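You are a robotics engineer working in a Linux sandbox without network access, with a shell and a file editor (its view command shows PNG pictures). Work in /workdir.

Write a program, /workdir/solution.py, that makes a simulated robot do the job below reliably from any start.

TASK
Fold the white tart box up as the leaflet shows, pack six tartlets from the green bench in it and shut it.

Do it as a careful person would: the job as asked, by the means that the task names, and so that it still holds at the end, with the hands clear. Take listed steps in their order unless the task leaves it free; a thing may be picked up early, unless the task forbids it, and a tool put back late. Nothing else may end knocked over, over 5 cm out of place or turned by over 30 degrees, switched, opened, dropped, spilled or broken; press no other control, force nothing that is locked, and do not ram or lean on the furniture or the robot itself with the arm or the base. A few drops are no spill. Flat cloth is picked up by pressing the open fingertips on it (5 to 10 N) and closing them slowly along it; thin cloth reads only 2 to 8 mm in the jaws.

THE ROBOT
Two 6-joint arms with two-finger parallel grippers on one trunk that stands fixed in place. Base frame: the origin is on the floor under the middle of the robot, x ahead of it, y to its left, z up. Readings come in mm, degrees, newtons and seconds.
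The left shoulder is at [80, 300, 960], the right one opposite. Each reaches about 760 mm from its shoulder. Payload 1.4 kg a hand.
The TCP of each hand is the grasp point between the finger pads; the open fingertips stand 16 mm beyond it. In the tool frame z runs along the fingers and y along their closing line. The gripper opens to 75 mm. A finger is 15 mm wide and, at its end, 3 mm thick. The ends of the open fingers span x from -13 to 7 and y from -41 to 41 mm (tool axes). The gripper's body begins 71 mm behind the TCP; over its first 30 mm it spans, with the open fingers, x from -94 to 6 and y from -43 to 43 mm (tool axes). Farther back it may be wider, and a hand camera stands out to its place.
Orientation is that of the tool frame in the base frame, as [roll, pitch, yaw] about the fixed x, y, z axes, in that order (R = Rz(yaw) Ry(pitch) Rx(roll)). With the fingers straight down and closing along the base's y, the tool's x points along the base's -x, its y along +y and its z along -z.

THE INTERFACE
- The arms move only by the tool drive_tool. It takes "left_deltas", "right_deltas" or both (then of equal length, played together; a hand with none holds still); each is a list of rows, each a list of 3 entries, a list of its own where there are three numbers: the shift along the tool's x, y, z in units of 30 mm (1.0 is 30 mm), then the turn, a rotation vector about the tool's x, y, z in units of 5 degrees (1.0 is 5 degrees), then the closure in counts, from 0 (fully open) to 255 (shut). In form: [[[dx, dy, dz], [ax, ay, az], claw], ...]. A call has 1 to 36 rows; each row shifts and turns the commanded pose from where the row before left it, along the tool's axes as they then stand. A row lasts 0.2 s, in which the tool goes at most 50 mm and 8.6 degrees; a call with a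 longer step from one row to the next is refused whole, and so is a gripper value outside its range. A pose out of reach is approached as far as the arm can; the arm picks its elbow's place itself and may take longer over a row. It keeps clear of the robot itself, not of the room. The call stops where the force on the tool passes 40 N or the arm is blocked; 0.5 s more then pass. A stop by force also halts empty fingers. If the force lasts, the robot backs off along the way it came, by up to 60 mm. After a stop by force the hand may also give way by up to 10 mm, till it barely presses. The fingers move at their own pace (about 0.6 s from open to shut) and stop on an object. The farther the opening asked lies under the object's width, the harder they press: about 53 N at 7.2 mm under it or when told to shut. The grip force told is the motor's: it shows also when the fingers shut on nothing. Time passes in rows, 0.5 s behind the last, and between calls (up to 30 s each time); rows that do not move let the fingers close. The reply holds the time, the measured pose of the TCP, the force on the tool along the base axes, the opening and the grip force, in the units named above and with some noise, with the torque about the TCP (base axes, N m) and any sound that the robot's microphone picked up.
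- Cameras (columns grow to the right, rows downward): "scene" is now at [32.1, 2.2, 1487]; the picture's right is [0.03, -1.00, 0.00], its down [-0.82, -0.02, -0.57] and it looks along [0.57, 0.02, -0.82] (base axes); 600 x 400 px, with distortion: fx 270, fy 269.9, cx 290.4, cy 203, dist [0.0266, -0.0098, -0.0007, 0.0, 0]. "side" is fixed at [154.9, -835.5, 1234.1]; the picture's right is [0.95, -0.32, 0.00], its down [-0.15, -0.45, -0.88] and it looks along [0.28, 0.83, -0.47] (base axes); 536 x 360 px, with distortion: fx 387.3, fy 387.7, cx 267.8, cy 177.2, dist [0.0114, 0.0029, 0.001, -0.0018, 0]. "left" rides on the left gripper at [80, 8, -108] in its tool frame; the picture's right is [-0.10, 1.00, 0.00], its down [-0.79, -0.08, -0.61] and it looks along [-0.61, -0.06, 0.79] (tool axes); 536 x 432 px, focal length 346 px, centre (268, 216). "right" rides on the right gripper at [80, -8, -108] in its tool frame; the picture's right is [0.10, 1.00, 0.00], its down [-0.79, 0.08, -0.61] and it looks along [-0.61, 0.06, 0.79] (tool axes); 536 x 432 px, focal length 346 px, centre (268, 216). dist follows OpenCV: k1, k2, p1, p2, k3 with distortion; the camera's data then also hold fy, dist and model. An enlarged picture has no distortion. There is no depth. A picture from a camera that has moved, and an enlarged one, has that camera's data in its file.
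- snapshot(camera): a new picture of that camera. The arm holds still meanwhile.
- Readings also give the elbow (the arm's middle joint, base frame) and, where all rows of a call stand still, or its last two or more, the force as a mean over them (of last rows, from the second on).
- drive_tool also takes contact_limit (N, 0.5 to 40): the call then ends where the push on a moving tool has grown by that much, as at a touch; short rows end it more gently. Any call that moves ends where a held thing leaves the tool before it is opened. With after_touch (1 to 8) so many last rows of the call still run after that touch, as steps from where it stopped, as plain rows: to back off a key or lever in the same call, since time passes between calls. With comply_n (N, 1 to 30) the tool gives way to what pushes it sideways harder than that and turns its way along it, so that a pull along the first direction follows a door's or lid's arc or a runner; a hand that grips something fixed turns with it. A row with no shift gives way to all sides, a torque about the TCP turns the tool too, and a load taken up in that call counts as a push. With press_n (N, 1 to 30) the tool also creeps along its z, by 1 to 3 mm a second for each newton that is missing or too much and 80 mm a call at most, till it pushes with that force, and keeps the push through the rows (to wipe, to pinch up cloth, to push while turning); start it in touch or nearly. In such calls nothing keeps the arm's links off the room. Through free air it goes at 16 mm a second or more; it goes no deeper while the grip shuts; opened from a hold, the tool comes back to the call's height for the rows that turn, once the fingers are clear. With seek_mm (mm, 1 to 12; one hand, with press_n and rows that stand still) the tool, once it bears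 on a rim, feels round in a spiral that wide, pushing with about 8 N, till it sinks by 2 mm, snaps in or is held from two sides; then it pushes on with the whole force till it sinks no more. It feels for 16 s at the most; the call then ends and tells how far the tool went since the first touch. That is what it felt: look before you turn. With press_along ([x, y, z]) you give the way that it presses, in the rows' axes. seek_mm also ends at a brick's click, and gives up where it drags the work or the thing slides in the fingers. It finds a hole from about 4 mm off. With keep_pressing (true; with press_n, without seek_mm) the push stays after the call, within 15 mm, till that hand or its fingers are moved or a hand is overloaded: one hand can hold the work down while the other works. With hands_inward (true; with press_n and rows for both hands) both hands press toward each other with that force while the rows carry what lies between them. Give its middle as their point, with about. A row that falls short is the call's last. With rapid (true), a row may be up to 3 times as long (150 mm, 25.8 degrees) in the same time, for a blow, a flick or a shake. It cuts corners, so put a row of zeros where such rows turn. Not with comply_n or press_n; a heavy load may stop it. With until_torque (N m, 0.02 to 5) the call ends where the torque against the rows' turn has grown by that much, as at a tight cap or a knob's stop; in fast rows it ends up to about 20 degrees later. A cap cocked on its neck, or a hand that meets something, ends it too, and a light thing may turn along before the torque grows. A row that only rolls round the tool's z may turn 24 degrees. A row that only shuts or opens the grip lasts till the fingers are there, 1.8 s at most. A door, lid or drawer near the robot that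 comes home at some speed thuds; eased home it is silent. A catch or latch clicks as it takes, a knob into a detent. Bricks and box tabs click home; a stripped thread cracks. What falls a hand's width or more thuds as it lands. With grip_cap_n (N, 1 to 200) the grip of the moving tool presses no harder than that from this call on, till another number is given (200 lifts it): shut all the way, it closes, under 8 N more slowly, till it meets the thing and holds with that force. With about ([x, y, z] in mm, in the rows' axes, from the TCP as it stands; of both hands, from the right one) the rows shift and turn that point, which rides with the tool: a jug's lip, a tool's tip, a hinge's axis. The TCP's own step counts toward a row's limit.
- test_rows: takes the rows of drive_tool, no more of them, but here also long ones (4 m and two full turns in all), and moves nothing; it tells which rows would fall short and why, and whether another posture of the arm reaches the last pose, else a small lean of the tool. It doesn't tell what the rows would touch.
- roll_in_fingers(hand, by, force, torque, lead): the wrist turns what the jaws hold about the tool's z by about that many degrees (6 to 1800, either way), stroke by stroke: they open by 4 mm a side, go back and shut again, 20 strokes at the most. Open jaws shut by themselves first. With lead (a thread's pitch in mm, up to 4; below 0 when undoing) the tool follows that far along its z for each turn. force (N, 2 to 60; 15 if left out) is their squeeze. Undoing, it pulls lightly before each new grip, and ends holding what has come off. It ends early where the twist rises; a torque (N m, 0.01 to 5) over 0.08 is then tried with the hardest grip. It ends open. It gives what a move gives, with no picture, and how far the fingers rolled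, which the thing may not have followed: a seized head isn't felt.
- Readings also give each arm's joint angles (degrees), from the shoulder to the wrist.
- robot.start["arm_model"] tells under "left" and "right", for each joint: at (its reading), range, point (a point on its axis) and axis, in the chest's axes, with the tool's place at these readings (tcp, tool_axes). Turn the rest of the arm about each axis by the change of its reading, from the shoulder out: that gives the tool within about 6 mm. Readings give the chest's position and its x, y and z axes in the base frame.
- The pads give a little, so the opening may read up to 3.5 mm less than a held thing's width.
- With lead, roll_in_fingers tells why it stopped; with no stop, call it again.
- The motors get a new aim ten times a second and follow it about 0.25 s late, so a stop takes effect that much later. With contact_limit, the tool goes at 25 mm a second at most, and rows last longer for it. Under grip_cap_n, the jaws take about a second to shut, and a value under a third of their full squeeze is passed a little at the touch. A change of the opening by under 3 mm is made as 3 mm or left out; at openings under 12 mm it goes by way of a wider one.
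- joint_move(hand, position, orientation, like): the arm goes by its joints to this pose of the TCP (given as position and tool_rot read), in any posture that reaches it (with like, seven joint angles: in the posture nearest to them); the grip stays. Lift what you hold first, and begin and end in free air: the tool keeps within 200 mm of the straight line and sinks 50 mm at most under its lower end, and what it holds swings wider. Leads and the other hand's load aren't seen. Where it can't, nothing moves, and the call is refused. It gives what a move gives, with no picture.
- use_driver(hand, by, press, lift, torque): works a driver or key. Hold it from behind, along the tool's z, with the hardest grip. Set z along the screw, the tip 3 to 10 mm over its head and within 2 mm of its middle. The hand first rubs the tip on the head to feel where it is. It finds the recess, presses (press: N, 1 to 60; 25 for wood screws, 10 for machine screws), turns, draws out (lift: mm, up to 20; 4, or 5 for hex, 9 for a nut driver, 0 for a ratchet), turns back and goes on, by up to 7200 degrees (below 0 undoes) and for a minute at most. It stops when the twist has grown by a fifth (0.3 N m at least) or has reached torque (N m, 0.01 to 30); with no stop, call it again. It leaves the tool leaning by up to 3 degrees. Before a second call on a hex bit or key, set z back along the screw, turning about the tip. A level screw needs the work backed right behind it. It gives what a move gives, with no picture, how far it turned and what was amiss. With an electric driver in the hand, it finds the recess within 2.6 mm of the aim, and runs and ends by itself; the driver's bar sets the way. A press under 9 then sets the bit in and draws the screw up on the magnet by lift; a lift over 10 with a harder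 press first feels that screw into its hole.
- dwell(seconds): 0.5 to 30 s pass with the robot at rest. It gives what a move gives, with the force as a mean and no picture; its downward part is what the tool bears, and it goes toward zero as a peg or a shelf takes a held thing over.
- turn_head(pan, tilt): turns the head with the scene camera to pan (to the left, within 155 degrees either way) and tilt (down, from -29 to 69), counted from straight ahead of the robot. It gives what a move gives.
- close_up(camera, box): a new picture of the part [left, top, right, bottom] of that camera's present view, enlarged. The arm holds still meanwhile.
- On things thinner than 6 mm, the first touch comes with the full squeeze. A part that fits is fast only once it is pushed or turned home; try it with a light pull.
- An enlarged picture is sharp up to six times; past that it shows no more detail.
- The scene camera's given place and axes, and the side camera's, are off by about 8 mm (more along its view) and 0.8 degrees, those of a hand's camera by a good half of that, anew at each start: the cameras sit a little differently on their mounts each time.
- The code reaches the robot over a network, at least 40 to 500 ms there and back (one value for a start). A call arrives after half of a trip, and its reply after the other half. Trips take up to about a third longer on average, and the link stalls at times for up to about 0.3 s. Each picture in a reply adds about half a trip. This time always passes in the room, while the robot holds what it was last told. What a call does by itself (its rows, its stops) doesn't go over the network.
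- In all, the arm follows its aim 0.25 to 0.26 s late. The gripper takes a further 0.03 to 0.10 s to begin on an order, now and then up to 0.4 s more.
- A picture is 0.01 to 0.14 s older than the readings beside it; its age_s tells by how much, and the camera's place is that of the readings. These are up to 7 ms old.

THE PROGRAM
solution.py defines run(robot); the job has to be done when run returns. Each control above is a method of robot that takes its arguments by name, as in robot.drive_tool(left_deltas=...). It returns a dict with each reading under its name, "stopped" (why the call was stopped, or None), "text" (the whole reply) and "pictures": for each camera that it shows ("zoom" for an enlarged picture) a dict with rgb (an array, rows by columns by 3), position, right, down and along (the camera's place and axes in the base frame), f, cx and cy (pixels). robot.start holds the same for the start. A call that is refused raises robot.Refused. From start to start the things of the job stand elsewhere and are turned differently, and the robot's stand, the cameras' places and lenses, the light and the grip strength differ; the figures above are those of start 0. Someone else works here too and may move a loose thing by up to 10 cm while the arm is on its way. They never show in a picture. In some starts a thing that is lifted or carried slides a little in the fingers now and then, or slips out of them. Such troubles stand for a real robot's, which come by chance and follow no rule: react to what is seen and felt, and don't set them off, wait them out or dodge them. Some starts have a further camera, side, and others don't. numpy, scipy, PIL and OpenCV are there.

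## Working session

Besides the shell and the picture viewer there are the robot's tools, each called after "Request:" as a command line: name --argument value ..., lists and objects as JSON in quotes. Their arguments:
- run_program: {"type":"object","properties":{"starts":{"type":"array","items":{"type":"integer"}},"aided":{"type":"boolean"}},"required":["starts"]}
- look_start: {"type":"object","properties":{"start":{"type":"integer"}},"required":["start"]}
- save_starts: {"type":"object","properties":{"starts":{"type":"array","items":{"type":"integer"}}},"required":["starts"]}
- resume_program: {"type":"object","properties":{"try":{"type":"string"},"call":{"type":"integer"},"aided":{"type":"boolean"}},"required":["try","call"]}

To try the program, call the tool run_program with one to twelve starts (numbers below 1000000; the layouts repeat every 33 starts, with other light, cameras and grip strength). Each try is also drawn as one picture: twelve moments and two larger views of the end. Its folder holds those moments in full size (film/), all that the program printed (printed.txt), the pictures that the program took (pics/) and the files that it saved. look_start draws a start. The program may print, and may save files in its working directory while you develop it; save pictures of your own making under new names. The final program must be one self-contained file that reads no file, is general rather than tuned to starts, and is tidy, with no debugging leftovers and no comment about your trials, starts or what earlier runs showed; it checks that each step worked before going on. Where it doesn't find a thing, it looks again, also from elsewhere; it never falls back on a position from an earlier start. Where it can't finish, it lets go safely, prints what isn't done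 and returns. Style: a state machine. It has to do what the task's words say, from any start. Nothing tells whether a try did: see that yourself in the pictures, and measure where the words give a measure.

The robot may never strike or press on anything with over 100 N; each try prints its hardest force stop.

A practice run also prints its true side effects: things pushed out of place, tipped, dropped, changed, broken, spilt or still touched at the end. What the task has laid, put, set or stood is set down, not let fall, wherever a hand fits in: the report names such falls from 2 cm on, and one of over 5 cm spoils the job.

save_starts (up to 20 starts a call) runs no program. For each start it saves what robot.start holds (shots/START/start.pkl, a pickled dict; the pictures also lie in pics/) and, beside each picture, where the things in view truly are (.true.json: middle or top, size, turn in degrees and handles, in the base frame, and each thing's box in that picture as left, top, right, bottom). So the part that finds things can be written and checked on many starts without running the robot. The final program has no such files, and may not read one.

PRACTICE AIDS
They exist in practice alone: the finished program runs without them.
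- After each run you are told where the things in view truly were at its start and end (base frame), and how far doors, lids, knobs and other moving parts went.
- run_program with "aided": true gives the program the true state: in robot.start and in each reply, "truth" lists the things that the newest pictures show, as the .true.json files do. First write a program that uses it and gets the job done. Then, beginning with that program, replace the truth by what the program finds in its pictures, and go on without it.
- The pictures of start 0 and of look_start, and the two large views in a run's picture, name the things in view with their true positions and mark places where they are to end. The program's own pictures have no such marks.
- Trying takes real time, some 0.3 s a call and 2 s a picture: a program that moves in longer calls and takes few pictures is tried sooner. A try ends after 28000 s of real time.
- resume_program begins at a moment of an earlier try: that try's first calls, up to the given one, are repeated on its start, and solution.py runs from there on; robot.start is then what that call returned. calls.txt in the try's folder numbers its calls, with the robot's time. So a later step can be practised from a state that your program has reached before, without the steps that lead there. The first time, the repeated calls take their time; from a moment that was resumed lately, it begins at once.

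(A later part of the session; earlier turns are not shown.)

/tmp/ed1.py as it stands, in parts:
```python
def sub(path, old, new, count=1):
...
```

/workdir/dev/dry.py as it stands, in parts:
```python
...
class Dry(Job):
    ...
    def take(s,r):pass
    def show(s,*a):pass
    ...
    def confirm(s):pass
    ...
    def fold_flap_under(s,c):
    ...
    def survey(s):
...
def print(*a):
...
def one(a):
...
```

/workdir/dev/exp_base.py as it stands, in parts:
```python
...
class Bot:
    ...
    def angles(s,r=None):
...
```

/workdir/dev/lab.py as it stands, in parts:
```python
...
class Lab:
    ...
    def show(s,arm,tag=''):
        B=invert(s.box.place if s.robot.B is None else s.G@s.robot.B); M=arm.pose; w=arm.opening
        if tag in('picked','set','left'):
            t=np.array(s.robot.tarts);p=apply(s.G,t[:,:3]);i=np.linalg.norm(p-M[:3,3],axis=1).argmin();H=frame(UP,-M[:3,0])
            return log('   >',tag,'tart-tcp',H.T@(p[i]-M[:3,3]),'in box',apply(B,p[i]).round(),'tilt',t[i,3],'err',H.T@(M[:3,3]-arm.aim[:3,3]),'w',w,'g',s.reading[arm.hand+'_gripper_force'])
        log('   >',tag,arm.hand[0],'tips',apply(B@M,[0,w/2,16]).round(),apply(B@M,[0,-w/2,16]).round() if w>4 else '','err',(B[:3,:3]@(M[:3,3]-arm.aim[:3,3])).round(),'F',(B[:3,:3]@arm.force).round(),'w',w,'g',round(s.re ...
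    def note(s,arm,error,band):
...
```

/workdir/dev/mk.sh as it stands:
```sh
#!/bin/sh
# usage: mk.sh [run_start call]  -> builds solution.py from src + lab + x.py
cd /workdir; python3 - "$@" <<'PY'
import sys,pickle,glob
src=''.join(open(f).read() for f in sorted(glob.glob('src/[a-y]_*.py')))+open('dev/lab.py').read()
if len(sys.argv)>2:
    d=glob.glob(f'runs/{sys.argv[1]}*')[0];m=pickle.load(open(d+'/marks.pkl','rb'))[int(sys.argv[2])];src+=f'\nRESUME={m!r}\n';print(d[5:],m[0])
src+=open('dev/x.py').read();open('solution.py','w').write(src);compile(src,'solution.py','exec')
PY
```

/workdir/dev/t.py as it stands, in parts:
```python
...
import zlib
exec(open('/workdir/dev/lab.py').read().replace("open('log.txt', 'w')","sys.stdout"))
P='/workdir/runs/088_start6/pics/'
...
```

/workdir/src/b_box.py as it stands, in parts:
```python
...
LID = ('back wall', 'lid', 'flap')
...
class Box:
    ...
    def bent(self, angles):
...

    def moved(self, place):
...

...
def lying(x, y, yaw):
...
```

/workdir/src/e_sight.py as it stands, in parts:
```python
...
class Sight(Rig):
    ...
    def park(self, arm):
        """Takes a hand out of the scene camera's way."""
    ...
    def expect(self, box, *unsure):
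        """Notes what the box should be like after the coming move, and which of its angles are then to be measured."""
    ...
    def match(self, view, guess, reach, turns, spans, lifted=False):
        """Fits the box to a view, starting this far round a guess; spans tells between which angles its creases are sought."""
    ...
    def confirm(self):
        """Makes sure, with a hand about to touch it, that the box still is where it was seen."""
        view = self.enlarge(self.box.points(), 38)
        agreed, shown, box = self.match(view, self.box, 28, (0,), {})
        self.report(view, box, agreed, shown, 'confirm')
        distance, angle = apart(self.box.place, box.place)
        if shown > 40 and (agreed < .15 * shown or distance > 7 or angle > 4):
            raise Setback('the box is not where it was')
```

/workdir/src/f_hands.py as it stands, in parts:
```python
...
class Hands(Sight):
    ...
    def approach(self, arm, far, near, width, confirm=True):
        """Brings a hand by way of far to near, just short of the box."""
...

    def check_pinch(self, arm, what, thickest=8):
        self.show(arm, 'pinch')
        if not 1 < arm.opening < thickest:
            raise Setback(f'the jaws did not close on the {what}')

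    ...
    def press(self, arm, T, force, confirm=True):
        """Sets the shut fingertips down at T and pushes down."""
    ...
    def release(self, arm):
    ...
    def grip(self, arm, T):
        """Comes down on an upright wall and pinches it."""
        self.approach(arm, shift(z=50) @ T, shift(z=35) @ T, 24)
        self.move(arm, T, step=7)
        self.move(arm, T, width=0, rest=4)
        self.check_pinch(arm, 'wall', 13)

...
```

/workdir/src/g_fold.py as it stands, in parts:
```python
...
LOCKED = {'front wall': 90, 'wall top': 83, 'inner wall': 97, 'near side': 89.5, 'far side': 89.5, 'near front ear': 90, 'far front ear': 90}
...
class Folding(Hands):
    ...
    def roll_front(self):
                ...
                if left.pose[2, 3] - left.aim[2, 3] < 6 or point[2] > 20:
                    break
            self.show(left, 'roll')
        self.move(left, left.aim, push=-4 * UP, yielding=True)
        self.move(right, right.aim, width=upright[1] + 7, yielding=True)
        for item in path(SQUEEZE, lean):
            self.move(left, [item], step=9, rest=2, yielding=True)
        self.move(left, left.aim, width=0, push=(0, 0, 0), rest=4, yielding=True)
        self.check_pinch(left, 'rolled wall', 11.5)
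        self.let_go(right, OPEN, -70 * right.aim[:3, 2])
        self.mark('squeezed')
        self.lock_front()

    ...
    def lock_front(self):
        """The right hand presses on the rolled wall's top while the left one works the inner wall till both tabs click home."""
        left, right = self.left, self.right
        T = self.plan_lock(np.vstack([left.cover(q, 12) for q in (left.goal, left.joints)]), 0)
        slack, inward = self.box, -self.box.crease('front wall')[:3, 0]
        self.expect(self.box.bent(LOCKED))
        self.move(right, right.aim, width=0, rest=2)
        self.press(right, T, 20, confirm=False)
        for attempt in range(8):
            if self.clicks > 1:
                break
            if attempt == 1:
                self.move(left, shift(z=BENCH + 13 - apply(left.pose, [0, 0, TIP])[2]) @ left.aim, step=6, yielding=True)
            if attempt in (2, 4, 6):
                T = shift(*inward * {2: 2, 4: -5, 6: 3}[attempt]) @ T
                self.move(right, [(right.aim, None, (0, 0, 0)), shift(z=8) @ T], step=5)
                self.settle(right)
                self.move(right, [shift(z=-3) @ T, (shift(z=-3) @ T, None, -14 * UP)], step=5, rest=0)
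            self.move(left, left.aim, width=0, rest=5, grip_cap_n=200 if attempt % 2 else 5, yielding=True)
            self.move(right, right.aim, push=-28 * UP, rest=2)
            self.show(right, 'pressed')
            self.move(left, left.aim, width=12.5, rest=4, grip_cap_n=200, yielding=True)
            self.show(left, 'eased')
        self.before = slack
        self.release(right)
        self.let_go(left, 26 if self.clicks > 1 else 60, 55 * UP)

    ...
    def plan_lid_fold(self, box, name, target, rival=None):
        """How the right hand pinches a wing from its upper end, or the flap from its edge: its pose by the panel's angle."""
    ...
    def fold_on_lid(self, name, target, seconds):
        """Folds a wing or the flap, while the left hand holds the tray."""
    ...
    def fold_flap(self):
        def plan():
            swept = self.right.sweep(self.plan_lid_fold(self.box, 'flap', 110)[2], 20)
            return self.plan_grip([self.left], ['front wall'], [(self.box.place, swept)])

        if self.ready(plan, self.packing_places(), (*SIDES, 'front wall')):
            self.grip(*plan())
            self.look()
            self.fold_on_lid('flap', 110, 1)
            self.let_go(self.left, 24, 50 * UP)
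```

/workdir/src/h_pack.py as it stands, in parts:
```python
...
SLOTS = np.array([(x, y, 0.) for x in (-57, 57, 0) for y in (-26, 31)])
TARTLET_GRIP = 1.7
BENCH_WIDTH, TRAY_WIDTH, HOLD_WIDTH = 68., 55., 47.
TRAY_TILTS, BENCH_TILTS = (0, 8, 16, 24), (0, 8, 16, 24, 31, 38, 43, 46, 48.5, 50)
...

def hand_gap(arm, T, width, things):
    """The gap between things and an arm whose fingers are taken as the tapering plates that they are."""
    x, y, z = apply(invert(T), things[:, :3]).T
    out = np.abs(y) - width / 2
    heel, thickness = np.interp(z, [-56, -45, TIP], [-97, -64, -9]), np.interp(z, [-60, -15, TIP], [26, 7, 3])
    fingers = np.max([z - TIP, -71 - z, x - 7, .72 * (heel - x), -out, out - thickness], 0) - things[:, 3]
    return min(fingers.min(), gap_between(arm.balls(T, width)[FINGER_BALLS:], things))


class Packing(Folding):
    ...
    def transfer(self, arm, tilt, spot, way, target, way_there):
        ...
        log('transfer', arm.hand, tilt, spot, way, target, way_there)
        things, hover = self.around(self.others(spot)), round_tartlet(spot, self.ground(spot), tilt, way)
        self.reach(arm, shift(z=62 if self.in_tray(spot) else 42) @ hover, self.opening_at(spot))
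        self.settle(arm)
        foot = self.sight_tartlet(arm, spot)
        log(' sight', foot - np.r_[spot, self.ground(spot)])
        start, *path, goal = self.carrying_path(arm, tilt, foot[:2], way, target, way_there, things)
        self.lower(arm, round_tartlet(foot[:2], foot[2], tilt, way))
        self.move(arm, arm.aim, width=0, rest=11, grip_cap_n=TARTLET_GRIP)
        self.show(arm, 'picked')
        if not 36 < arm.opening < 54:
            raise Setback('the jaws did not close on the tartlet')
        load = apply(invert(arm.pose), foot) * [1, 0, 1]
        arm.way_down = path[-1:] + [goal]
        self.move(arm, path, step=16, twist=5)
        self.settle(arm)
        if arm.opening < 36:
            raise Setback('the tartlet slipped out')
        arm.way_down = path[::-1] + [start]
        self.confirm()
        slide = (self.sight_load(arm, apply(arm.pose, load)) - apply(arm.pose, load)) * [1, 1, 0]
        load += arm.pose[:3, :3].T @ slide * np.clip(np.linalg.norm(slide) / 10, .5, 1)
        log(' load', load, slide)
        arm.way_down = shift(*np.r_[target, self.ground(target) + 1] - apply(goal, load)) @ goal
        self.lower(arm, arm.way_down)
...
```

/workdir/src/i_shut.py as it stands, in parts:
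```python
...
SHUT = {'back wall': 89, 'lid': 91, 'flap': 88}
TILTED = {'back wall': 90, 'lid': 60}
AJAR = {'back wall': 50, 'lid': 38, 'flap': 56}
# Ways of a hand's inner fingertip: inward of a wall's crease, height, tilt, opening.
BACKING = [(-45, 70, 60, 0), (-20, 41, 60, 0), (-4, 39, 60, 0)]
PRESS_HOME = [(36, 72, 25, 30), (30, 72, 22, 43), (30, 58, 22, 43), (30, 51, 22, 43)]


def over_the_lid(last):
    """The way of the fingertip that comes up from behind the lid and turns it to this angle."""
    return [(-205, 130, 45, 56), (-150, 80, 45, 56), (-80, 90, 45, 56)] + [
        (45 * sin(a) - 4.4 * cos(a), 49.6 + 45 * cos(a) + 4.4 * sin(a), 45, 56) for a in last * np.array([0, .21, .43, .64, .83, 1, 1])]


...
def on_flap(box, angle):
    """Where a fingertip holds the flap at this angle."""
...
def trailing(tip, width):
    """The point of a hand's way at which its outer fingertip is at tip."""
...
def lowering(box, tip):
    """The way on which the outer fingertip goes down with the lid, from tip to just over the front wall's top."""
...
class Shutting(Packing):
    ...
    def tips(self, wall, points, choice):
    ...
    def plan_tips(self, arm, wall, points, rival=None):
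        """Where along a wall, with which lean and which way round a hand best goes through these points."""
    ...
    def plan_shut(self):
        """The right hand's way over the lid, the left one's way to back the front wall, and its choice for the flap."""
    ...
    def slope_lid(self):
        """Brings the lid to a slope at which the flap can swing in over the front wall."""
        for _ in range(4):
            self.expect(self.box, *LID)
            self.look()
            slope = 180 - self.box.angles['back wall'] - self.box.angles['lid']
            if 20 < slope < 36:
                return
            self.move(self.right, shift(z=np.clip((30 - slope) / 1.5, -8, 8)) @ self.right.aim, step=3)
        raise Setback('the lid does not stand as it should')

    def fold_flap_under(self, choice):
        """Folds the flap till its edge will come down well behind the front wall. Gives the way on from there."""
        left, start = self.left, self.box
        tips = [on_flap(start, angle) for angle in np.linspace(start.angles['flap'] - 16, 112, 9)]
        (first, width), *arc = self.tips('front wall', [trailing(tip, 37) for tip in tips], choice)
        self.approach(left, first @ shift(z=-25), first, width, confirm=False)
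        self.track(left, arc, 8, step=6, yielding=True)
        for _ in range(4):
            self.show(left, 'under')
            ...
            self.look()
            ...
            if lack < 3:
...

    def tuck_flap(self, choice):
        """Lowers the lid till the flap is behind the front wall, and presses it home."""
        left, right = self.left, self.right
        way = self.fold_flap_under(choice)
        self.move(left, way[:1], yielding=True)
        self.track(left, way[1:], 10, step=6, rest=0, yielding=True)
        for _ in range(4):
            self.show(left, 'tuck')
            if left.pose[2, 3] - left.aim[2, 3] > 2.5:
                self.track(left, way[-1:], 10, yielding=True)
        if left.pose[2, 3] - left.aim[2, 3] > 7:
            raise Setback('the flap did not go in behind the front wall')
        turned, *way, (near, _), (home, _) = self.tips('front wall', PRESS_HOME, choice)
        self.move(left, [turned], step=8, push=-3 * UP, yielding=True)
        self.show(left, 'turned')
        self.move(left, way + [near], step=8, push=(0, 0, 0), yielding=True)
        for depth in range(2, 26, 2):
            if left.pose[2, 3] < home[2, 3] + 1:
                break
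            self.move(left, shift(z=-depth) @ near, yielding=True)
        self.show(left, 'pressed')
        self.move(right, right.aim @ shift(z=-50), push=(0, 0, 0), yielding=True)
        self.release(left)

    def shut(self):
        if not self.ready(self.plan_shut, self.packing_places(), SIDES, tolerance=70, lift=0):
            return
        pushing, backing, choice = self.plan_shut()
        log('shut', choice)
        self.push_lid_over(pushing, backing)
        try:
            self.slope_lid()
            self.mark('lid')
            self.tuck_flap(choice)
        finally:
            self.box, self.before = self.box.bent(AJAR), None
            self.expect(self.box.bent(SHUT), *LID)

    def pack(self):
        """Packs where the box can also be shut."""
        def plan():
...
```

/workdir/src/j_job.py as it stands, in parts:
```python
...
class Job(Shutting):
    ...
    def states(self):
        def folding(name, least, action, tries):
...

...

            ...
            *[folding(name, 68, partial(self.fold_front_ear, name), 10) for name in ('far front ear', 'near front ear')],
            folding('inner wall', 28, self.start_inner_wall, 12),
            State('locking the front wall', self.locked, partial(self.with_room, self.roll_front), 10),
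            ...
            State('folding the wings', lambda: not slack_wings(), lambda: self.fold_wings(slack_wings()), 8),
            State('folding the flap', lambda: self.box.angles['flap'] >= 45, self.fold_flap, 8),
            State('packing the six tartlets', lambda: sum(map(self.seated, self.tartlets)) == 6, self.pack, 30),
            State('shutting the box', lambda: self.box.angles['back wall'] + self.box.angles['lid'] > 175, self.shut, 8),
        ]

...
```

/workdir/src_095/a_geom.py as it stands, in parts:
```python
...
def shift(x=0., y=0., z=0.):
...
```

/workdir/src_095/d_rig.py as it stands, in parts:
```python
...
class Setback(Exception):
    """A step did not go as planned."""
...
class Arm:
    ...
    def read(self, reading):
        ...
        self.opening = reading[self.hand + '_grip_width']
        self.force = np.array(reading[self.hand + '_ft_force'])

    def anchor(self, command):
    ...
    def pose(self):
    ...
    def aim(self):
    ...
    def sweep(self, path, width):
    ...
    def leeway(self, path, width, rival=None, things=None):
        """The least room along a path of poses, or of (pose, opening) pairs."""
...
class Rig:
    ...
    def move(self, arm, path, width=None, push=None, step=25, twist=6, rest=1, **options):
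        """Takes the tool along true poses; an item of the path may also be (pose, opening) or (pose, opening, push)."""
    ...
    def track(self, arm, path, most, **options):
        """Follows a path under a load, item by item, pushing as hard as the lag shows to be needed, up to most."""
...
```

```bash
cd /workdir; cat dev/dry.py; cat dev/x.py; cat /tmp/ed1.py; cat dev/last.sh; cat dev/final.py
```

```text
# kinematic dry run of the whole job over saved layouts: arms go where they are told, looks return what is expected
import os;os.environ['OMP_NUM_THREADS']=os.environ['OPENBLAS_NUM_THREADS']='1'
import glob,sys,json,pickle,time,traceback
exec(''.join(open(f).read() for f in sorted(glob.glob('/workdir/src/[a-y]_*.py'))))
np.set_printoptions(precision=0,suppress=True,linewidth=200)
V='-v' in sys.argv
def log(*a):
    if not a: return
    if V: print('   ',*[round(float(x),1) if isinstance(x,(float,np.floating)) else x for x in a])
EDGE=json.load(open('/workdir/dev/edges.json'))
class Fake:
    class Refused(Exception): pass
    def __getattr__(s,k): return lambda **kw:{'text':'every row is in reach'}
class Dry(Job):
    def __init__(s,n,dx=0,seed=0):
        s.dx=dx;s.dice=np.random.default_rng(seed+n);s.seen=None;s.brought=0;r=Fake();r.start=pickle.load(open(f'/workdir/shots/{n}/start.pkl','rb'));super().__init__(r);s.n=n;s.rows=0;s.bad=[]
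    def send(s,arm,commands,**k):
        arm.joints=arm.goal.copy();s.rows+=len(commands)+3
        if k.get('grip_cap_n')==TARTLET_GRIP: s.hold=48
        if k.get('grip_cap_n')==15: s.hold=50
        if k.get('grip_cap_n')==200: s.hold=2.2
        if k.get('grip_cap_n')==5: s.clicks=2
        arm.opening=max(arm.width,getattr(s,'hold',2.2))
    def jump(s,arm,T): arm.goal=arm.joints=arm.solve(T);arm.adrift=False
    def take(s,r):pass
    def show(s,*a):pass
    def note(s,*a):pass
    def sight_load(s,arm,foot):return foot
    def mark(s,n):log('@',n)
    def confirm(s):pass
    def find_tartlets(s):pass
    def sight_tartlet(s,arm,spot):return np.r_[spot,s.ground(spot)]
    def look(s,lifted=False):
        if s.before is not None and apart(s.before.place,s.box.place)[0]>3 and not lifted:
            s.brought+=1;s.box=s.box.moved(shift(*s.dice.normal(0,5,2))@s.box.place@spin(UP,s.dice.normal(0,2.2)))
        s.before,s.unsure=None,()
    def prise(s,name,*a):
        super().prise(name,*a);s.box=s.box.bent({name:max(s.box.angles[name],23)})
    def fold_flap_under(s,c):
        b=s.box;s.look=lambda **k:(Dry.look(s),setattr(s,'box',s.box.bent({'flap':110})));r=super().fold_flap_under(c);del s.look;return r
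    def transfer(s,*a):
        super().transfer(*a);s.tartlets=[t if t is not a[2] else a[4].copy() for t in s.tartlets];s.moves.append(a[0].hand[0]+str(a[1])+('' if s.in_tray(a[4]) else 'b'))
    def trouble(s,e):
        s.bad.append((s.states()[s.state].goal,str(e),[f.name for f in traceback.extract_tb(e.__traceback__)][1:4]));raise SystemExit
    def survey(s):
        t=json.load(open(glob.glob(f'/workdir/shots/{s.n}/pics/*scene*.true.json')[0]));t=t if isinstance(t,list) else t.get('things',t)
        b=[x for x in t if x['name']=='white tart box'][0];s.box=Box(lying(*b['centre'][:2],b['yaw']));s.moves=[]
        s.tartlets=[np.array(x['centre'][:2]) for x in t if x['name']=='tartlet'];s.edge,fence=EDGE[str(s.n)]
        s.edge+=s.dx;fence+=s.dx;s.box=s.box.moved(shift(s.dx)@s.box.place);s.tartlets=[t+[s.dx,0] for t in s.tartlets]
        s.left.fence=s.right.fence=np.where(np.abs(PLAN_Y-b['centre'][1])<230,fence,s.edge+550)
        s.bench=(PLAN_X[:,None]>s.edge)&(PLAN_X[:,None]<s.left.fence)&(PLAN_Y<480);s.surveyed=True
_print=print
def print(*a):
    if not str(a[0]).startswith(('Setback','The box')): _print(*a)
def one(a):
    n,dx,seed=(list(map(int,a.split(':')))+[0,0])[:3]
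    s=Dry(n,dx,seed);t=time.time()
    try: s.work()
    except SystemExit: pass
    print(a,s.edge,f'{time.time()-t:.0f}s rows {s.rows} brought {s.brought}',' '.join(s.moves),s.bad or 'ok');sys.stdout.flush()
import multiprocessing as mp
jobs=[a for a in sys.argv[1:] if a[0].isdigit()] or [str(i) for i in range(20)]
if len(jobs)==1: one(jobs[0])
else:
    with mp.Pool(2) as p: p.map(one,jobs,1)
class X(Lab,Job):
    def main(s): s.work()
def sub(path, old, new, count=1):
    s = open(path).read()
    assert s.count(old) >= 1, (path, old[:70])
    assert count != 1 or s.count(old) == 1, ('ambiguous', path, old[:70])
    open(path, 'w').write(s.replace(old, new))
#!/bin/sh
# last.sh [run prefix] [grep -v pattern]
cd /workdir; r=${1:-$(ls runs | tail -1 | cut -c1-3)}; for d in runs/${r}*; do echo "== $d"; sed 's/  */ /g; s/\[ /[/g; s/ \]/]/g; s/\.\([] ]\)/\1/g' $d/log.txt | grep -v -E "${2:-^XXX}" | cut -c1-220; done
"builds the final solution.py: src without the development hooks"
import glob,re
src=''.join(open(f).read().rstrip('\n')+'\n\n\n' for f in sorted(glob.glob('/workdir/src/[a-z]_*.py')))
lines=[l for l in src.split('\n') if not re.match(r'\s*(log\(|self\.(show|mark|report|trouble|note)\(|self\.result = )',l)]
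out=re.sub(r'\n{4,}','\n\n\n','\n'.join(lines)).rstrip('\n')+'\n'
compile(out,'solution.py','exec');open('/workdir/solution.py','w').write(out);print(len(out.split('\n')),'lines')
```

```bash
cd /workdir; cp -r src src_096; cat > /tmp/t1.py <<'E'
import re
src=open('/workdir/dev/dry.py').read().split('def one(a)')[0]
exec(src)
s=Dry(0);s.survey()
for arm in s.left,s.right: s.park(arm)
s.box=s.box.bent({**LOCKED,'back wall':39,'far wing':90,'near wing':90,'flap':72,'near back ear':88,'far back ear':88})
s.left.fence=s.right.fence=s.left.fence+100
for x,y,yaw in [(400,-140,176),(415,-127,173),(443,-126,174),(400,-140,190),(400,-110,182),(400,-175,176),(382,-212,176)]:
    s.box=s.box.moved(lying(x,y,yaw))
    out=[]
    for tl in 22,10,0,-6,-12:
        PRESS_HOME[:]=[(36,72,25,30),(36,72,tl,36),(32,58,tl,40),(32,51,tl,40)]
        try:
            p,b,c=s.plan_shut()
            out.append((tl,c,round(s.left.leeway(s.tips('front wall',PRESS_HOME,c),None,s.right.sweep(p[-1:],None)),1),round(s.left.leeway(s.tips('front wall',PRESS_HOME,c),None),1)))
        except Setback as e: out.append((tl,'no'))
    print(x,y,yaw,out)
E
python3 /tmp/t1.py
```

```text
400 -140 176 [(22, (0, 0, 1), np.float64(23.0), np.float64(33.5)), (10, (0, 12, 1), np.float64(22.4), np.float64(38.2)), (0, (0, 12, 1), np.float64(17.4), np.float64(17.4)), (-6, (0, 24, 1), np.float64(18.9), np.float64(30.8)), (-12, (0, 24, 1), np.float64(15.8), np.float64(15.8))]
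415 -127 173 [(22, (0, 0, 1), np.float64(23.0), np.float64(25.3)), (10, (0, 12, 1), np.float64(22.4), np.float64(34.9)), (0, (0, 12, 1), np.float64(15.0), np.float64(15.0)), (-6, (0, 24, 1), np.float64(18.9), np.float64(32.6)), (-12, (0, 24, 1), np.float64(17.3), np.float64(20.0))]
443 -126 174 [(22, (0, 12, 1), np.float64(23.0), np.float64(41.3)), (10, (0, 12, 1), np.float64(22.4), np.float64(22.9)), (0, (0, 24, 1), np.float64(20.6), np.float64(33.1)), (-6, (0, 24, 1), np.float64(18.9), np.float64(21.3)), (-12, (0, 36, 1), np.float64(17.7), np.float64(37.3))]
400 -140 190 [(22, (0, 0, 1), np.float64(22.9), np.float64(43.0)), (10, (0, 0, 1), np.float64(22.3), np.float64(26.9)), (0, (0, 12, 1), np.float64(20.5), np.float64(21.0)), (-6, (0, 24, 1), np.float64(18.8), np.float64(21.7)), (-12, (0, 36, -1), np.float64(10.1), np.float64(10.1))]
400 -110 182 [(22, (0, 0, 1), np.float64(22.9), np.float64(43.0)), (10, (0, 0, 1), np.float64(22.4), np.float64(26.9)), (0, (0, 12, 1), np.float64(20.5), np.float64(28.3)), (-6, (0, 12, 1), np.float64(17.2), np.float64(17.2)), (-12, (0, 24, 1), np.float64(17.2), np.float64(24.0))]
400 -175 176 [(22, (0, 0, 1), np.float64(19.1), np.float64(19.1)), (10, (0, 12, 1), np.float64(22.3), np.float64(22.9)), (0, (0, 24, 1), np.float64(20.4), np.float64(25.7)), (-6, (0, 36, 1), np.float64(18.9), np.float64(35.3)), (-12, (0, 36, 1), np.float64(17.4), np.float64(21.8))]
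382 -212 176 [(22, (0, 12, 1), np.float64(22.9), np.float64(37.8)), (10, (0, 24, 1), np.float64(22.3), np.float64(35.0)), (0, (0, 36, 1), np.float64(20.5), np.float64(33.1)), (-6, (0, 36, 1), np.float64(18.1), np.float64(18.1)), (-12, (30, 36, 1), np.float64(8.2), np.float64(8.2))]
```

```bash
cd /workdir; cat > /tmp/e.py <<'E'
exec(open('/tmp/ed1.py').read())
P='/workdir/src/i_shut.py'
sub(P,"PRESS_HOME = [(36, 72, 25, 30), (30, 72, 22, 43), (30, 58, 22, 43), (30, 51, 22, 43)]",
      "PRESS_HOME = [(40, 74, 20, 29), (39, 74, 3, 33), (34, 66, 3, 44), (32, 58, 3, 44), (32, 51, 3, 44)]")
s=open(P).read()
a=s.index("    def fold_flap_under(self, choice):"); b=s.index("    def shut(self):")
s=s[:a]+'''    def tuck_flap(self, choice):
        """Folds the flap under, and lowers the lid till the flap is behind the front wall."""
        left, box = self.left, self.box
        tips = [on_flap(box, angle) for angle in np.linspace(min(box.angles['flap'], 70) - 16, 112, 9)]
        (first, width), *arc = self.tips('front wall', [trailing(tip, 37) for tip in tips], choice)
        self.approach(left, first @ shift(z=-25), first, width, confirm=False)
        self.track(left, arc, 8, step=6, yielding=True)
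        self.show(left, 'under')
        way = self.tips('front wall', lowering(box, tips[-1]), choice)
        self.move(left, way[:1], yielding=True)
        self.track(left, way[1:], 10, step=6, rest=0, yielding=True)
        for _ in range(4):
            if left.pose[2, 3] - left.aim[2, 3] > 2.5:
                self.track(left, way[-1:], 10, yielding=True)
        self.show(left, 'tuck')
        if left.pose[2, 3] - left.aim[2, 3] > 7:
            raise Setback('the flap did not go in behind the front wall')
        self.move(left, self.tips('front wall', PRESS_HOME[:2], choice), step=8, push=(0, 0, 0), yielding=True)
        self.show(left, 'turned')

    def press_home(self, choice):
        """Presses the lid down till it is level with the walls, and lets its crease settle there."""
        left = self.left
        *way, (near, width), (home, _) = self.tips('front wall', PRESS_HOME[2:], choice)
        self.move(left, way + [(near, width)], step=8, yielding=True)
        for depth in range(2, 26, 2):
            if left.pose[2, 3] < home[2, 3] + 1:
                break
            self.move(left, shift(z=-depth) @ near, yielding=True)
        self.show(left, 'pressed')
        self.take(self.robot.dwell(seconds=15))

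    def press_lid(self):
        """Finishes a lid whose flap is in."""
        choice = self.plan_tips(self.left, 'front wall', PRESS_HOME[2:])
        (T, width), = self.tips('front wall', PRESS_HOME[2:3], choice)
        self.approach(self.left, shift(z=60) @ T, shift(z=25) @ T, width)
        self.expect(self.box.bent(SHUT), *LID)
        self.press_home(choice)
        self.release(self.left)

'''+s[b:]
open(P,'w').write(s)
sub(P,"""    def shut(self):
        if not self.ready""","""    def shut(self):
        if lid_slope(self.box) < 15:
            return self.press_lid()
        if not self.ready""")
sub(P,"""            self.tuck_flap(choice)
        finally:""","""            self.tuck_flap(choice)
            self.press_home(choice)
            self.move(self.right, self.right.aim @ shift(z=-50), push=(0, 0, 0), yielding=True)
            self.release(self.left)
        finally:""")
sub(P,"""            slope = 180 - self.box.angles['back wall'] - self.box.angles['lid']
""","""            slope = lid_slope(self.box)
""")
sub(P,"""def over_the_lid(last):""","""def lid_slope(box):
    return 180 - box.angles['back wall'] - box.angles['lid']


def over_the_lid(last):""")
sub(P,"AJAR = {'back wall': 50, 'lid': 38, 'flap': 56}","AJAR = {'back wall': 50, 'lid': 38, 'flap': 66}")
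P='/workdir/src/j_job.py'
sub(P,"lambda: self.box.angles['back wall'] + self.box.angles['lid'] > 175","lambda: lid_slope(self.box) < 2.5")
sub(P,"folding('inner wall', 28,","folding('inner wall', 22,")
sub(P,"self.box.angles['flap'] >= 45","self.box.angles['flap'] >= 52")
P='/workdir/src/g_fold.py'
sub(P,"self.plan_lid_fold(self.box, 'flap', 110)","self.plan_lid_fold(self.box, 'flap', 124)")
sub(P,"self.fold_on_lid('flap', 110, 1)","self.fold_on_lid('flap', 124, 1)")
sub(P,"self.check_pinch(left, 'rolled wall', 11.5)","self.check_pinch(left, 'rolled wall', 6, 11.5)")
sub(P,"""        self.press(right, T, 20, confirm=False)
""","""        self.press(right, T, 20, confirm=False)
        if right.pose[2, 3] < T[2, 3] - 13:
            raise Setback('the fingertips missed the top of the front wall')
""")
P='/workdir/src/f_hands.py'
sub(P,"def check_pinch(self, arm, what, thickest=8):","def check_pinch(self, arm, what, thinnest=1, thickest=8):")
sub(P,"if not 1 < arm.opening < thickest:","if not thinnest < arm.opening < thickest:")
sub(P,"self.check_pinch(arm, 'wall', 13)","self.check_pinch(arm, 'wall', 1, 13)")
P='/workdir/src/h_pack.py'
sub(P,"TARTLET_GRIP = 1.7\nBENCH_WIDTH, TRAY_WIDTH, HOLD_WIDTH = 68., 55., 47.","TARTLET_GRIP = 4\nBENCH_WIDTH, TRAY_WIDTH, HOLD_WIDTH, GRIP_WIDTH = 68., 55., 47., 42.3")
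sub(P,"self.move(arm, arm.aim, width=0, rest=11, grip_cap_n=TARTLET_GRIP)","self.move(arm, [(arm.aim, width) for width in (53, 49.5, 46, GRIP_WIDTH)], rest=6, grip_cap_n=TARTLET_GRIP)")
sub(P,"if not 36 < arm.opening < 54:","if not holds_tartlet(arm):")
sub(P,"if arm.opening < 36:","if not holds_tartlet(arm):")
sub(P,"def hand_gap(arm,","""def holds_tartlet(arm):
    return arm.squeeze > .6 and arm.opening < 52


def hand_gap(arm,""")
P='/workdir/src/d_rig.py'
sub(P,"""        self.force = np.array(reading[self.hand + '_ft_force'])
""","""        self.force, self.squeeze = np.array(reading[self.hand + '_ft_force']), reading[self.hand + '_gripper_force']
""")
P='/workdir/src/e_sight.py'
sub(P,"""        agreed, shown, box = self.match(view, self.box, 28, (0,), {})
""","""        near, far = (self.match(view, self.box, reach, (0,), {}) for reach in (4, 28))
        agreed, shown, box = far if far[0] > 1.15 * near[0] else near
""")
E
python3 /tmp/e.py; grep -n "arm.force\|\.force\b" src/*.py; sed -i "s/if k.get('grip_cap_n')==TARTLET_GRIP: s.hold=48/if k.get('grip_cap_n')==TARTLET_GRIP: s.hold=43;arm.squeeze=3/; /def fold_flap_under/,+1d" dev/dry.py; python3 - <<'E'
s=open('/workdir/dev/dry.py').read()
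s=s.replace("    def confirm(s):pass","    def confirm(s):pass\n    def check_pinch(s,*a):pass")
open('/workdir/dev/dry.py','w').write(s)
E
time python3 dev/dry.py 0 1 4 19
```

```text
src/d_rig.py:83:        self.force, self.squeeze = np.array(reading[self.hand + '_ft_force']), reading[self.hand + '_gripper_force']
0 298 36s rows 3762 brought 2 r24 l8 l24 l16b r16 l24 l24b r0 ok
1 274 44s rows 3867 brought 3 l0b l24b r0 r24 l8 l24 l24 l31b r0 ok
4 338 45s rows 4112 brought 5 r0 l16 l24 l0b r24 l38b r0 l50b r0 ok
19 354 72s rows 4650 brought 6 l24b l0b l43b r16 l16 l0b r16 l0b r16 l31b r0 l0b r0 ok
real	1m57.755s
user	3m17.028s
sys	0m0.742s
```

```bash
cd /workdir; python3 - <<'E'
exec(open('/tmp/ed1.py').read())
sub('/workdir/src/d_rig.py',"self.force, self.squeeze = np.array(reading[self.hand + '_ft_force']), reading[self.hand + '_gripper_force']","self.squeeze = reading[self.hand + '_gripper_force']")
sub('/workdir/dev/lab.py',"(B[:3,:3]@arm.force)","(B[:3,:3]@s.reading[arm.hand+'_ft_force'])")
E
sh dev/mk.sh
```

```text
(no output)
```

Request:
run_program --starts '[0,1,2,6,7,8,14,15,16,17,18,19]' --aided true

```text
start 0: the program ran to its end; ended at 579 s after 298 calls; force stops 0; side effects: none; picture: runs/097_start0/film.png
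truly, at the start (base frame, mm): white tart box middle [441.0, -94.0, 751.0], turned 165.0 degrees; tartlet middle [388.0, 171.0, 760.0], turned -89.0 degrees; white tart box inside top [441.0, -96.0, 753.0], turned 165.0 degrees; tartlet middle [389.0, 295.0, 760.0], turned -41.0 degrees; tartlet middle [580.0, 150.0, 760.0], turned 87.0 degrees; tartlet middle [463.0, 152.0, 760.0], turned -25.0 degrees; tartlet middle [619.0, 256.0, 760.0], turned 123.0 degrees; tartlet middle [482.0, 294.0, 760.0], turned 22.0 degrees; white tart box right side middle [317.0, -60.0, 751.0], turned to 0.0 degrees (shut 90.0, open 0.0); white tart box right back ear middle [290.0, -160.0, 751.0], turned to 0.0 degrees (shut 90.0, open 0.0); white tart box right front ear middle [345.0, 41.0, 751.0], turned to -0.0 degrees (shut 90.0, open 0.0); white tart box back wall middle [414.0, -194.0, 751.0], turned to -0.0 degrees (shut 90.0, open 0.0); white tart box right lid wing middle [273.0, -261.0, 751.0], turned to 0.0 degrees (shut 90.0, open 0.0); white tart box front wall middle [468.0, 6.0, 751.0], turned to -0.0 degrees (shut 90.0, open 0.0); white tart box wall top middle [476.0, 33.0, 751.0], turned to -0.0 degrees (shut 90.0, open 0.0); white tart box inner wall middle [483.0, 59.0, 751.0], turned to -0.0 degrees (shut 90.0, open 0.0)
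truly, at the end (base frame, mm): white tart box middle [366.0, -204.0, 752.0], turned 178.0 degrees; tartlet middle [388.0, 171.0, 760.0], turned -89.0 degrees; white tart box inside top [366.0, -206.0, 753.0], turned 178.0 degrees; tartlet middle [389.0, 295.0, 760.0], turned -41.0 degrees; tartlet middle [580.0, 150.0, 760.0], turned 87.0 degrees; tartlet middle [463.0, 152.0, 760.0], turned -25.0 degrees; tartlet middle [619.0, 256.0, 760.0], turned 123.0 degrees; tartlet middle [482.0, 294.0, 760.0], turned 22.0 degrees; white tart box wall top middle [368.0, -128.0, 801.0], turned to 83.8 degrees (shut 90.0, open 0.0); white tart box right front ear middle [293.0, -126.0, 777.0], turned to 89.6 degrees (shut 90.0, open 0.0); white tart box inner wall middle [368.0, -132.0, 777.0], turned to 95.3 degrees (shut 90.0, open 0.0); white tart box front wall middle [368.0, -125.0, 776.0], turned to 89.4 degrees (shut 90.0, open 0.0); white tart box right side middle [262.0, -201.0, 776.0], turned to 89.0 degrees (shut 90.0, open 0.0); white tart box left side middle [470.0, -207.0, 776.0], turned to 89.0 degrees (shut 90.0, open 0.0); white tart box left front ear middle [443.0, -130.0, 777.0], turned to 89.6 degrees (shut 90.0, open 0.0); white tart box left back ear middle [472.0, -310.0, 776.0], turned to -9.3 degrees (shut 90.0, open 0.0)
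truly, parts that move: white tart box right side turns from 90 (shut) to 0 (open) degrees: 0 at the start, 0 to 138 on the way, 89 at the end; white tart box right back ear turns from 90 (shut) to 0 (open) degrees: 0 at the start, -5.2 to 0 on the way, -0.9 at the end; white tart box right front ear turns from 90 (shut) to 0 (open) degrees: -0 at the start, -5.1 to 149.1 on the way, 89.6 at the end; white tart box back wall turns from 90 (shut) to 0 (open) degrees: -0 at the start, -0.6 to 0.2 on the way, -0.1 at the end; white tart box right lid wing turns from 90 (shut) to 0 (open) degrees: 0 at the start, 0 to 0 on the way, -0 at the end; white tart box front wall turns from 90 (shut) to 0 (open) degrees: -0 at the start, -1.4 to 90.6 on the way, 89.4 at the end; white tart box wall top turns from 90 (shut) to 0 (open) degrees: -0 at the start, -1 to 84.8 on the way, 83.8 at the end; white tart box inner wall turns from 90 (shut) to 0 (open) degrees: -0 at the start, -0 to 125.6 on the way, 95.3 at the end
Setback in locking the front wall: a row fell short
Setback in locking the front wall: a row fell short
Setback in locking the front wall: there is no clear way for the hand
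Setback in locking the front wall: there is no clear way for the hand
Setback in locking the front wall: there is no clear way for the hand
Setback in locking the front wall: there is no clear way for the hand

start 1: the program ran to its end; ended at 352 s after 173 calls; force stops 0; side effects: tartlet is still touched; picture: runs/097_start1/film.png
truly, at the start (base frame, mm): white tart box middle [448.0, -202.0, 751.0], turned 150.0 degrees; tartlet middle [623.0, 151.0, 760.0], turned 139.0 degrees; white tart box inside top [447.0, -204.0, 753.0], turned 150.0 degrees; tartlet middle [371.0, 73.0, 760.0], turned -89.0 degrees; tartlet middle [561.0, 40.0, 760.0], turned 91.0 degrees; tartlet middle [385.0, 154.0, 760.0], turned -71.0 degrees; tartlet middle [484.0, 44.0, 760.0], turned -24.0 degrees; tartlet middle [474.0, 154.0, 760.0], turned 26.0 degrees; white tart box right side middle [336.0, -138.0, 751.0], turned to 0.0 degrees (shut 90.0, open 0.0); white tart box right back ear middle [285.0, -228.0, 751.0], turned to 0.0 degrees (shut 90.0, open 0.0); white tart box right front ear middle [388.0, -47.0, 751.0], turned to -0.0 degrees (shut 90.0, open 0.0); white tart box back wall middle [396.0, -292.0, 751.0], turned to -0.0 degrees (shut 90.0, open 0.0); white tart box right lid wing middle [243.0, -322.0, 751.0], turned to 0.0 degrees (shut 90.0, open 0.0); white tart box front wall middle [499.0, -112.0, 751.0], turned to -0.0 degrees (shut 90.0, open 0.0); white tart box wall top middle [513.0, -88.0, 751.0], turned to -0.0 degrees (shut 90.0, open 0.0); white tart box inner wall middle [526.0, -64.0, 751.0], turned to -0.0 degrees (shut 90.0, open 0.0)
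truly, at the end (base frame, mm): white tart box middle [448.0, -202.0, 751.0], turned 150.0 degrees; tartlet middle [623.0, 151.0, 760.0], turned 139.0 degrees; white tart box inside top [447.0, -204.0, 753.0], turned 150.0 degrees; tartlet middle [371.0, 73.0, 760.0], turned -89.0 degrees; tartlet middle [561.0, 40.0, 760.0], turned 91.0 degrees; tartlet middle [385.0, 154.0, 760.0], turned -71.0 degrees; tartlet middle [480.0, 46.0, 760.0], turned -21.0 degrees; tartlet middle [474.0, 154.0, 760.0], turned 26.0 degrees; white tart box inner wall middle [526.0, -64.0, 751.0], turned to -0.0 degrees (shut 90.0, open 0.0); white tart box right front ear middle [388.0, -47.0, 751.0], turned to -0.0 degrees (shut 90.0, open 0.0); white tart box wall top middle [513.0, -88.0, 751.0], turned to -0.0 degrees (shut 90.0, open 0.0); white tart box front wall middle [499.0, -112.0, 751.0], turned to -0.0 degrees (shut 90.0, open 0.0); white tart box lid flap middle [301.0, -460.0, 751.0], turned to 0.0 degrees (shut 90.0, open 0.0); white tart box right side middle [336.0, -138.0, 751.0], turned to 0.0 degrees (shut 90.0, open 0.0); white tart box left front ear middle [611.0, -175.0, 751.0], turned to -0.0 degrees (shut 90.0, open 0.0); white tart box lid middle [348.0, -378.0, 751.0], turned to -0.0 degrees (shut 90.0, open 0.0)
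truly, parts that move: white tart box right side turns from 90 (shut) to 0 (open) degrees: 0 at the start, 0 to 0 on the way, 0 at the end; white tart box right back ear turns from 90 (shut) to 0 (open) degrees: 0 at the start, 0 to 0 on the way, 0 at the end; white tart box right front ear turns from 90 (shut) to 0 (open) degrees: -0 at the start, -0 to -0 on the way, -0 at the end; white tart box back wall turns from 90 (shut) to 0 (open) degrees: -0 at the start, -0 to -0 on the way, -0 at the end; white tart box right lid wing turns from 90 (shut) to 0 (open) degrees: 0 at the start, 0 to 0 on the way, 0 at the end; white tart box front wall turns from 90 (shut) to 0 (open) degrees: -0 at the start, -0 to -0 on the way, -0 at the end; white tart box wall top turns from 90 (shut) to 0 (open) degrees: -0 at the start, -0 to -0 on the way, -0 at the end; white tart box inner wall turns from 90 (shut) to 0 (open) degrees: -0 at the start, -0 to -0 on the way, -0 at the end
Setback in making room for the box: stopped in row 7 (left hand): the held thing left the tool; the commanded pose is now the measured one
Setback in making room for the box: stopped in row 7 (left hand): the held thing left the tool; the commanded pose is now the measured one
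Setback in making room for the box: stopped in row 7 (left hand): the held thing left the tool; the commanded pose is now the measured one
Setback in making room for the box: stopped in row 10 (left hand): the held thing left the tool; the commanded pose is now the measured one
Setback in making room for the box: stopped in row 8 (left hand): the held thing left the tool; the commanded pose is now the measured one
Setback in making room for the box: stopped in row 7 (left hand): the held thing left the tool; the commanded pose is now the measured one

start 2: the program ran to its end; ended at 1264 s after 602 calls; force stops 0; side effects: tartlet broken; tartlet is still touched; picture: runs/097_start2/film.png
truly, at the start (base frame, mm): white tart box middle [498.0, -97.0, 751.0], turned 155.0 degrees; tartlet middle [509.0, 169.0, 760.0], turned 8.0 degrees; white tart box inside top [498.0, -98.0, 753.0], turned 155.0 degrees; tartlet middle [633.0, 124.0, 760.0], turned 95.0 degrees; tartlet middle [434.0, 290.0, 760.0], turned -71.0 degrees; tartlet middle [429.0, 132.0, 760.0], turned -114.0 degrees; tartlet middle [674.0, 217.0, 760.0], turned 90.0 degrees; tartlet middle [524.0, 272.0, 760.0], turned 36.0 degrees; white tart box right side middle [382.0, -43.0, 751.0], turned to 0.0 degrees (shut 90.0, open 0.0); white tart box right back ear middle [338.0, -137.0, 751.0], turned to 0.0 degrees (shut 90.0, open 0.0); white tart box right front ear middle [426.0, 52.0, 751.0], turned to -0.0 degrees (shut 90.0, open 0.0); white tart box right lid wing middle [305.0, -234.0, 751.0], turned to 0.0 degrees (shut 90.0, open 0.0); white tart box back wall middle [455.0, -191.0, 751.0], turned to -0.0 degrees (shut 90.0, open 0.0); white tart box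 front wall middle [542.0, -3.0, 751.0], turned to -0.0 degrees (shut 90.0, open 0.0); white tart box wall top middle [554.0, 23.0, 751.0], turned to -0.0 degrees (shut 90.0, open 0.0); white tart box lid middle [413.0, -280.0, 751.0], turned to -0.0 degrees (shut 90.0, open 0.0)
truly, at the end (base frame, mm): white tart box middle [443.0, -140.0, 751.0], turned -169.0 degrees; tartlet middle [505.0, -161.0, 763.0], turned -157.0 degrees; white tart box inside top [444.0, -142.0, 753.0], turned -169.0 degrees; tartlet middle [633.0, 124.0, 760.0], turned 95.0 degrees; tartlet middle [434.0, 290.0, 760.0], turned -71.0 degrees; tartlet middle [674.0, 217.0, 760.0], turned 90.0 degrees; tartlet middle [524.0, 272.0, 760.0], turned 36.0 degrees; tartlet middle [511.0, 177.0, 760.0], turned 10.0 degrees; white tart box right lid wing middle [377.0, -327.0, 840.0], turned to 89.6 degrees (shut 90.0, open 0.0); white tart box left front ear middle [503.0, -52.0, 776.0], turned to 89.6 degrees (shut 90.0, open 0.0); white tart box front wall middle [429.0, -62.0, 776.0], turned to 89.7 degrees (shut 90.0, open 0.0); white tart box wall top middle [429.0, -65.0, 801.0], turned to 74.5 degrees (shut 90.0, open 0.0); white tart box inner wall middle [430.0, -69.0, 778.0], turned to 104.4 degrees (shut 90.0, open 0.0); white tart box lid flap middle [487.0, -373.0, 885.0], turned to 64.5 degrees (shut 90.0, open 0.0); white tart box right front ear middle [356.0, -79.0, 776.0], turned to 89.6 degrees (shut 90.0, open 0.0); white tart box left side middle [546.0, -121.0, 776.0], turned to 89.8 degrees (shut 90.0, open 0.0)
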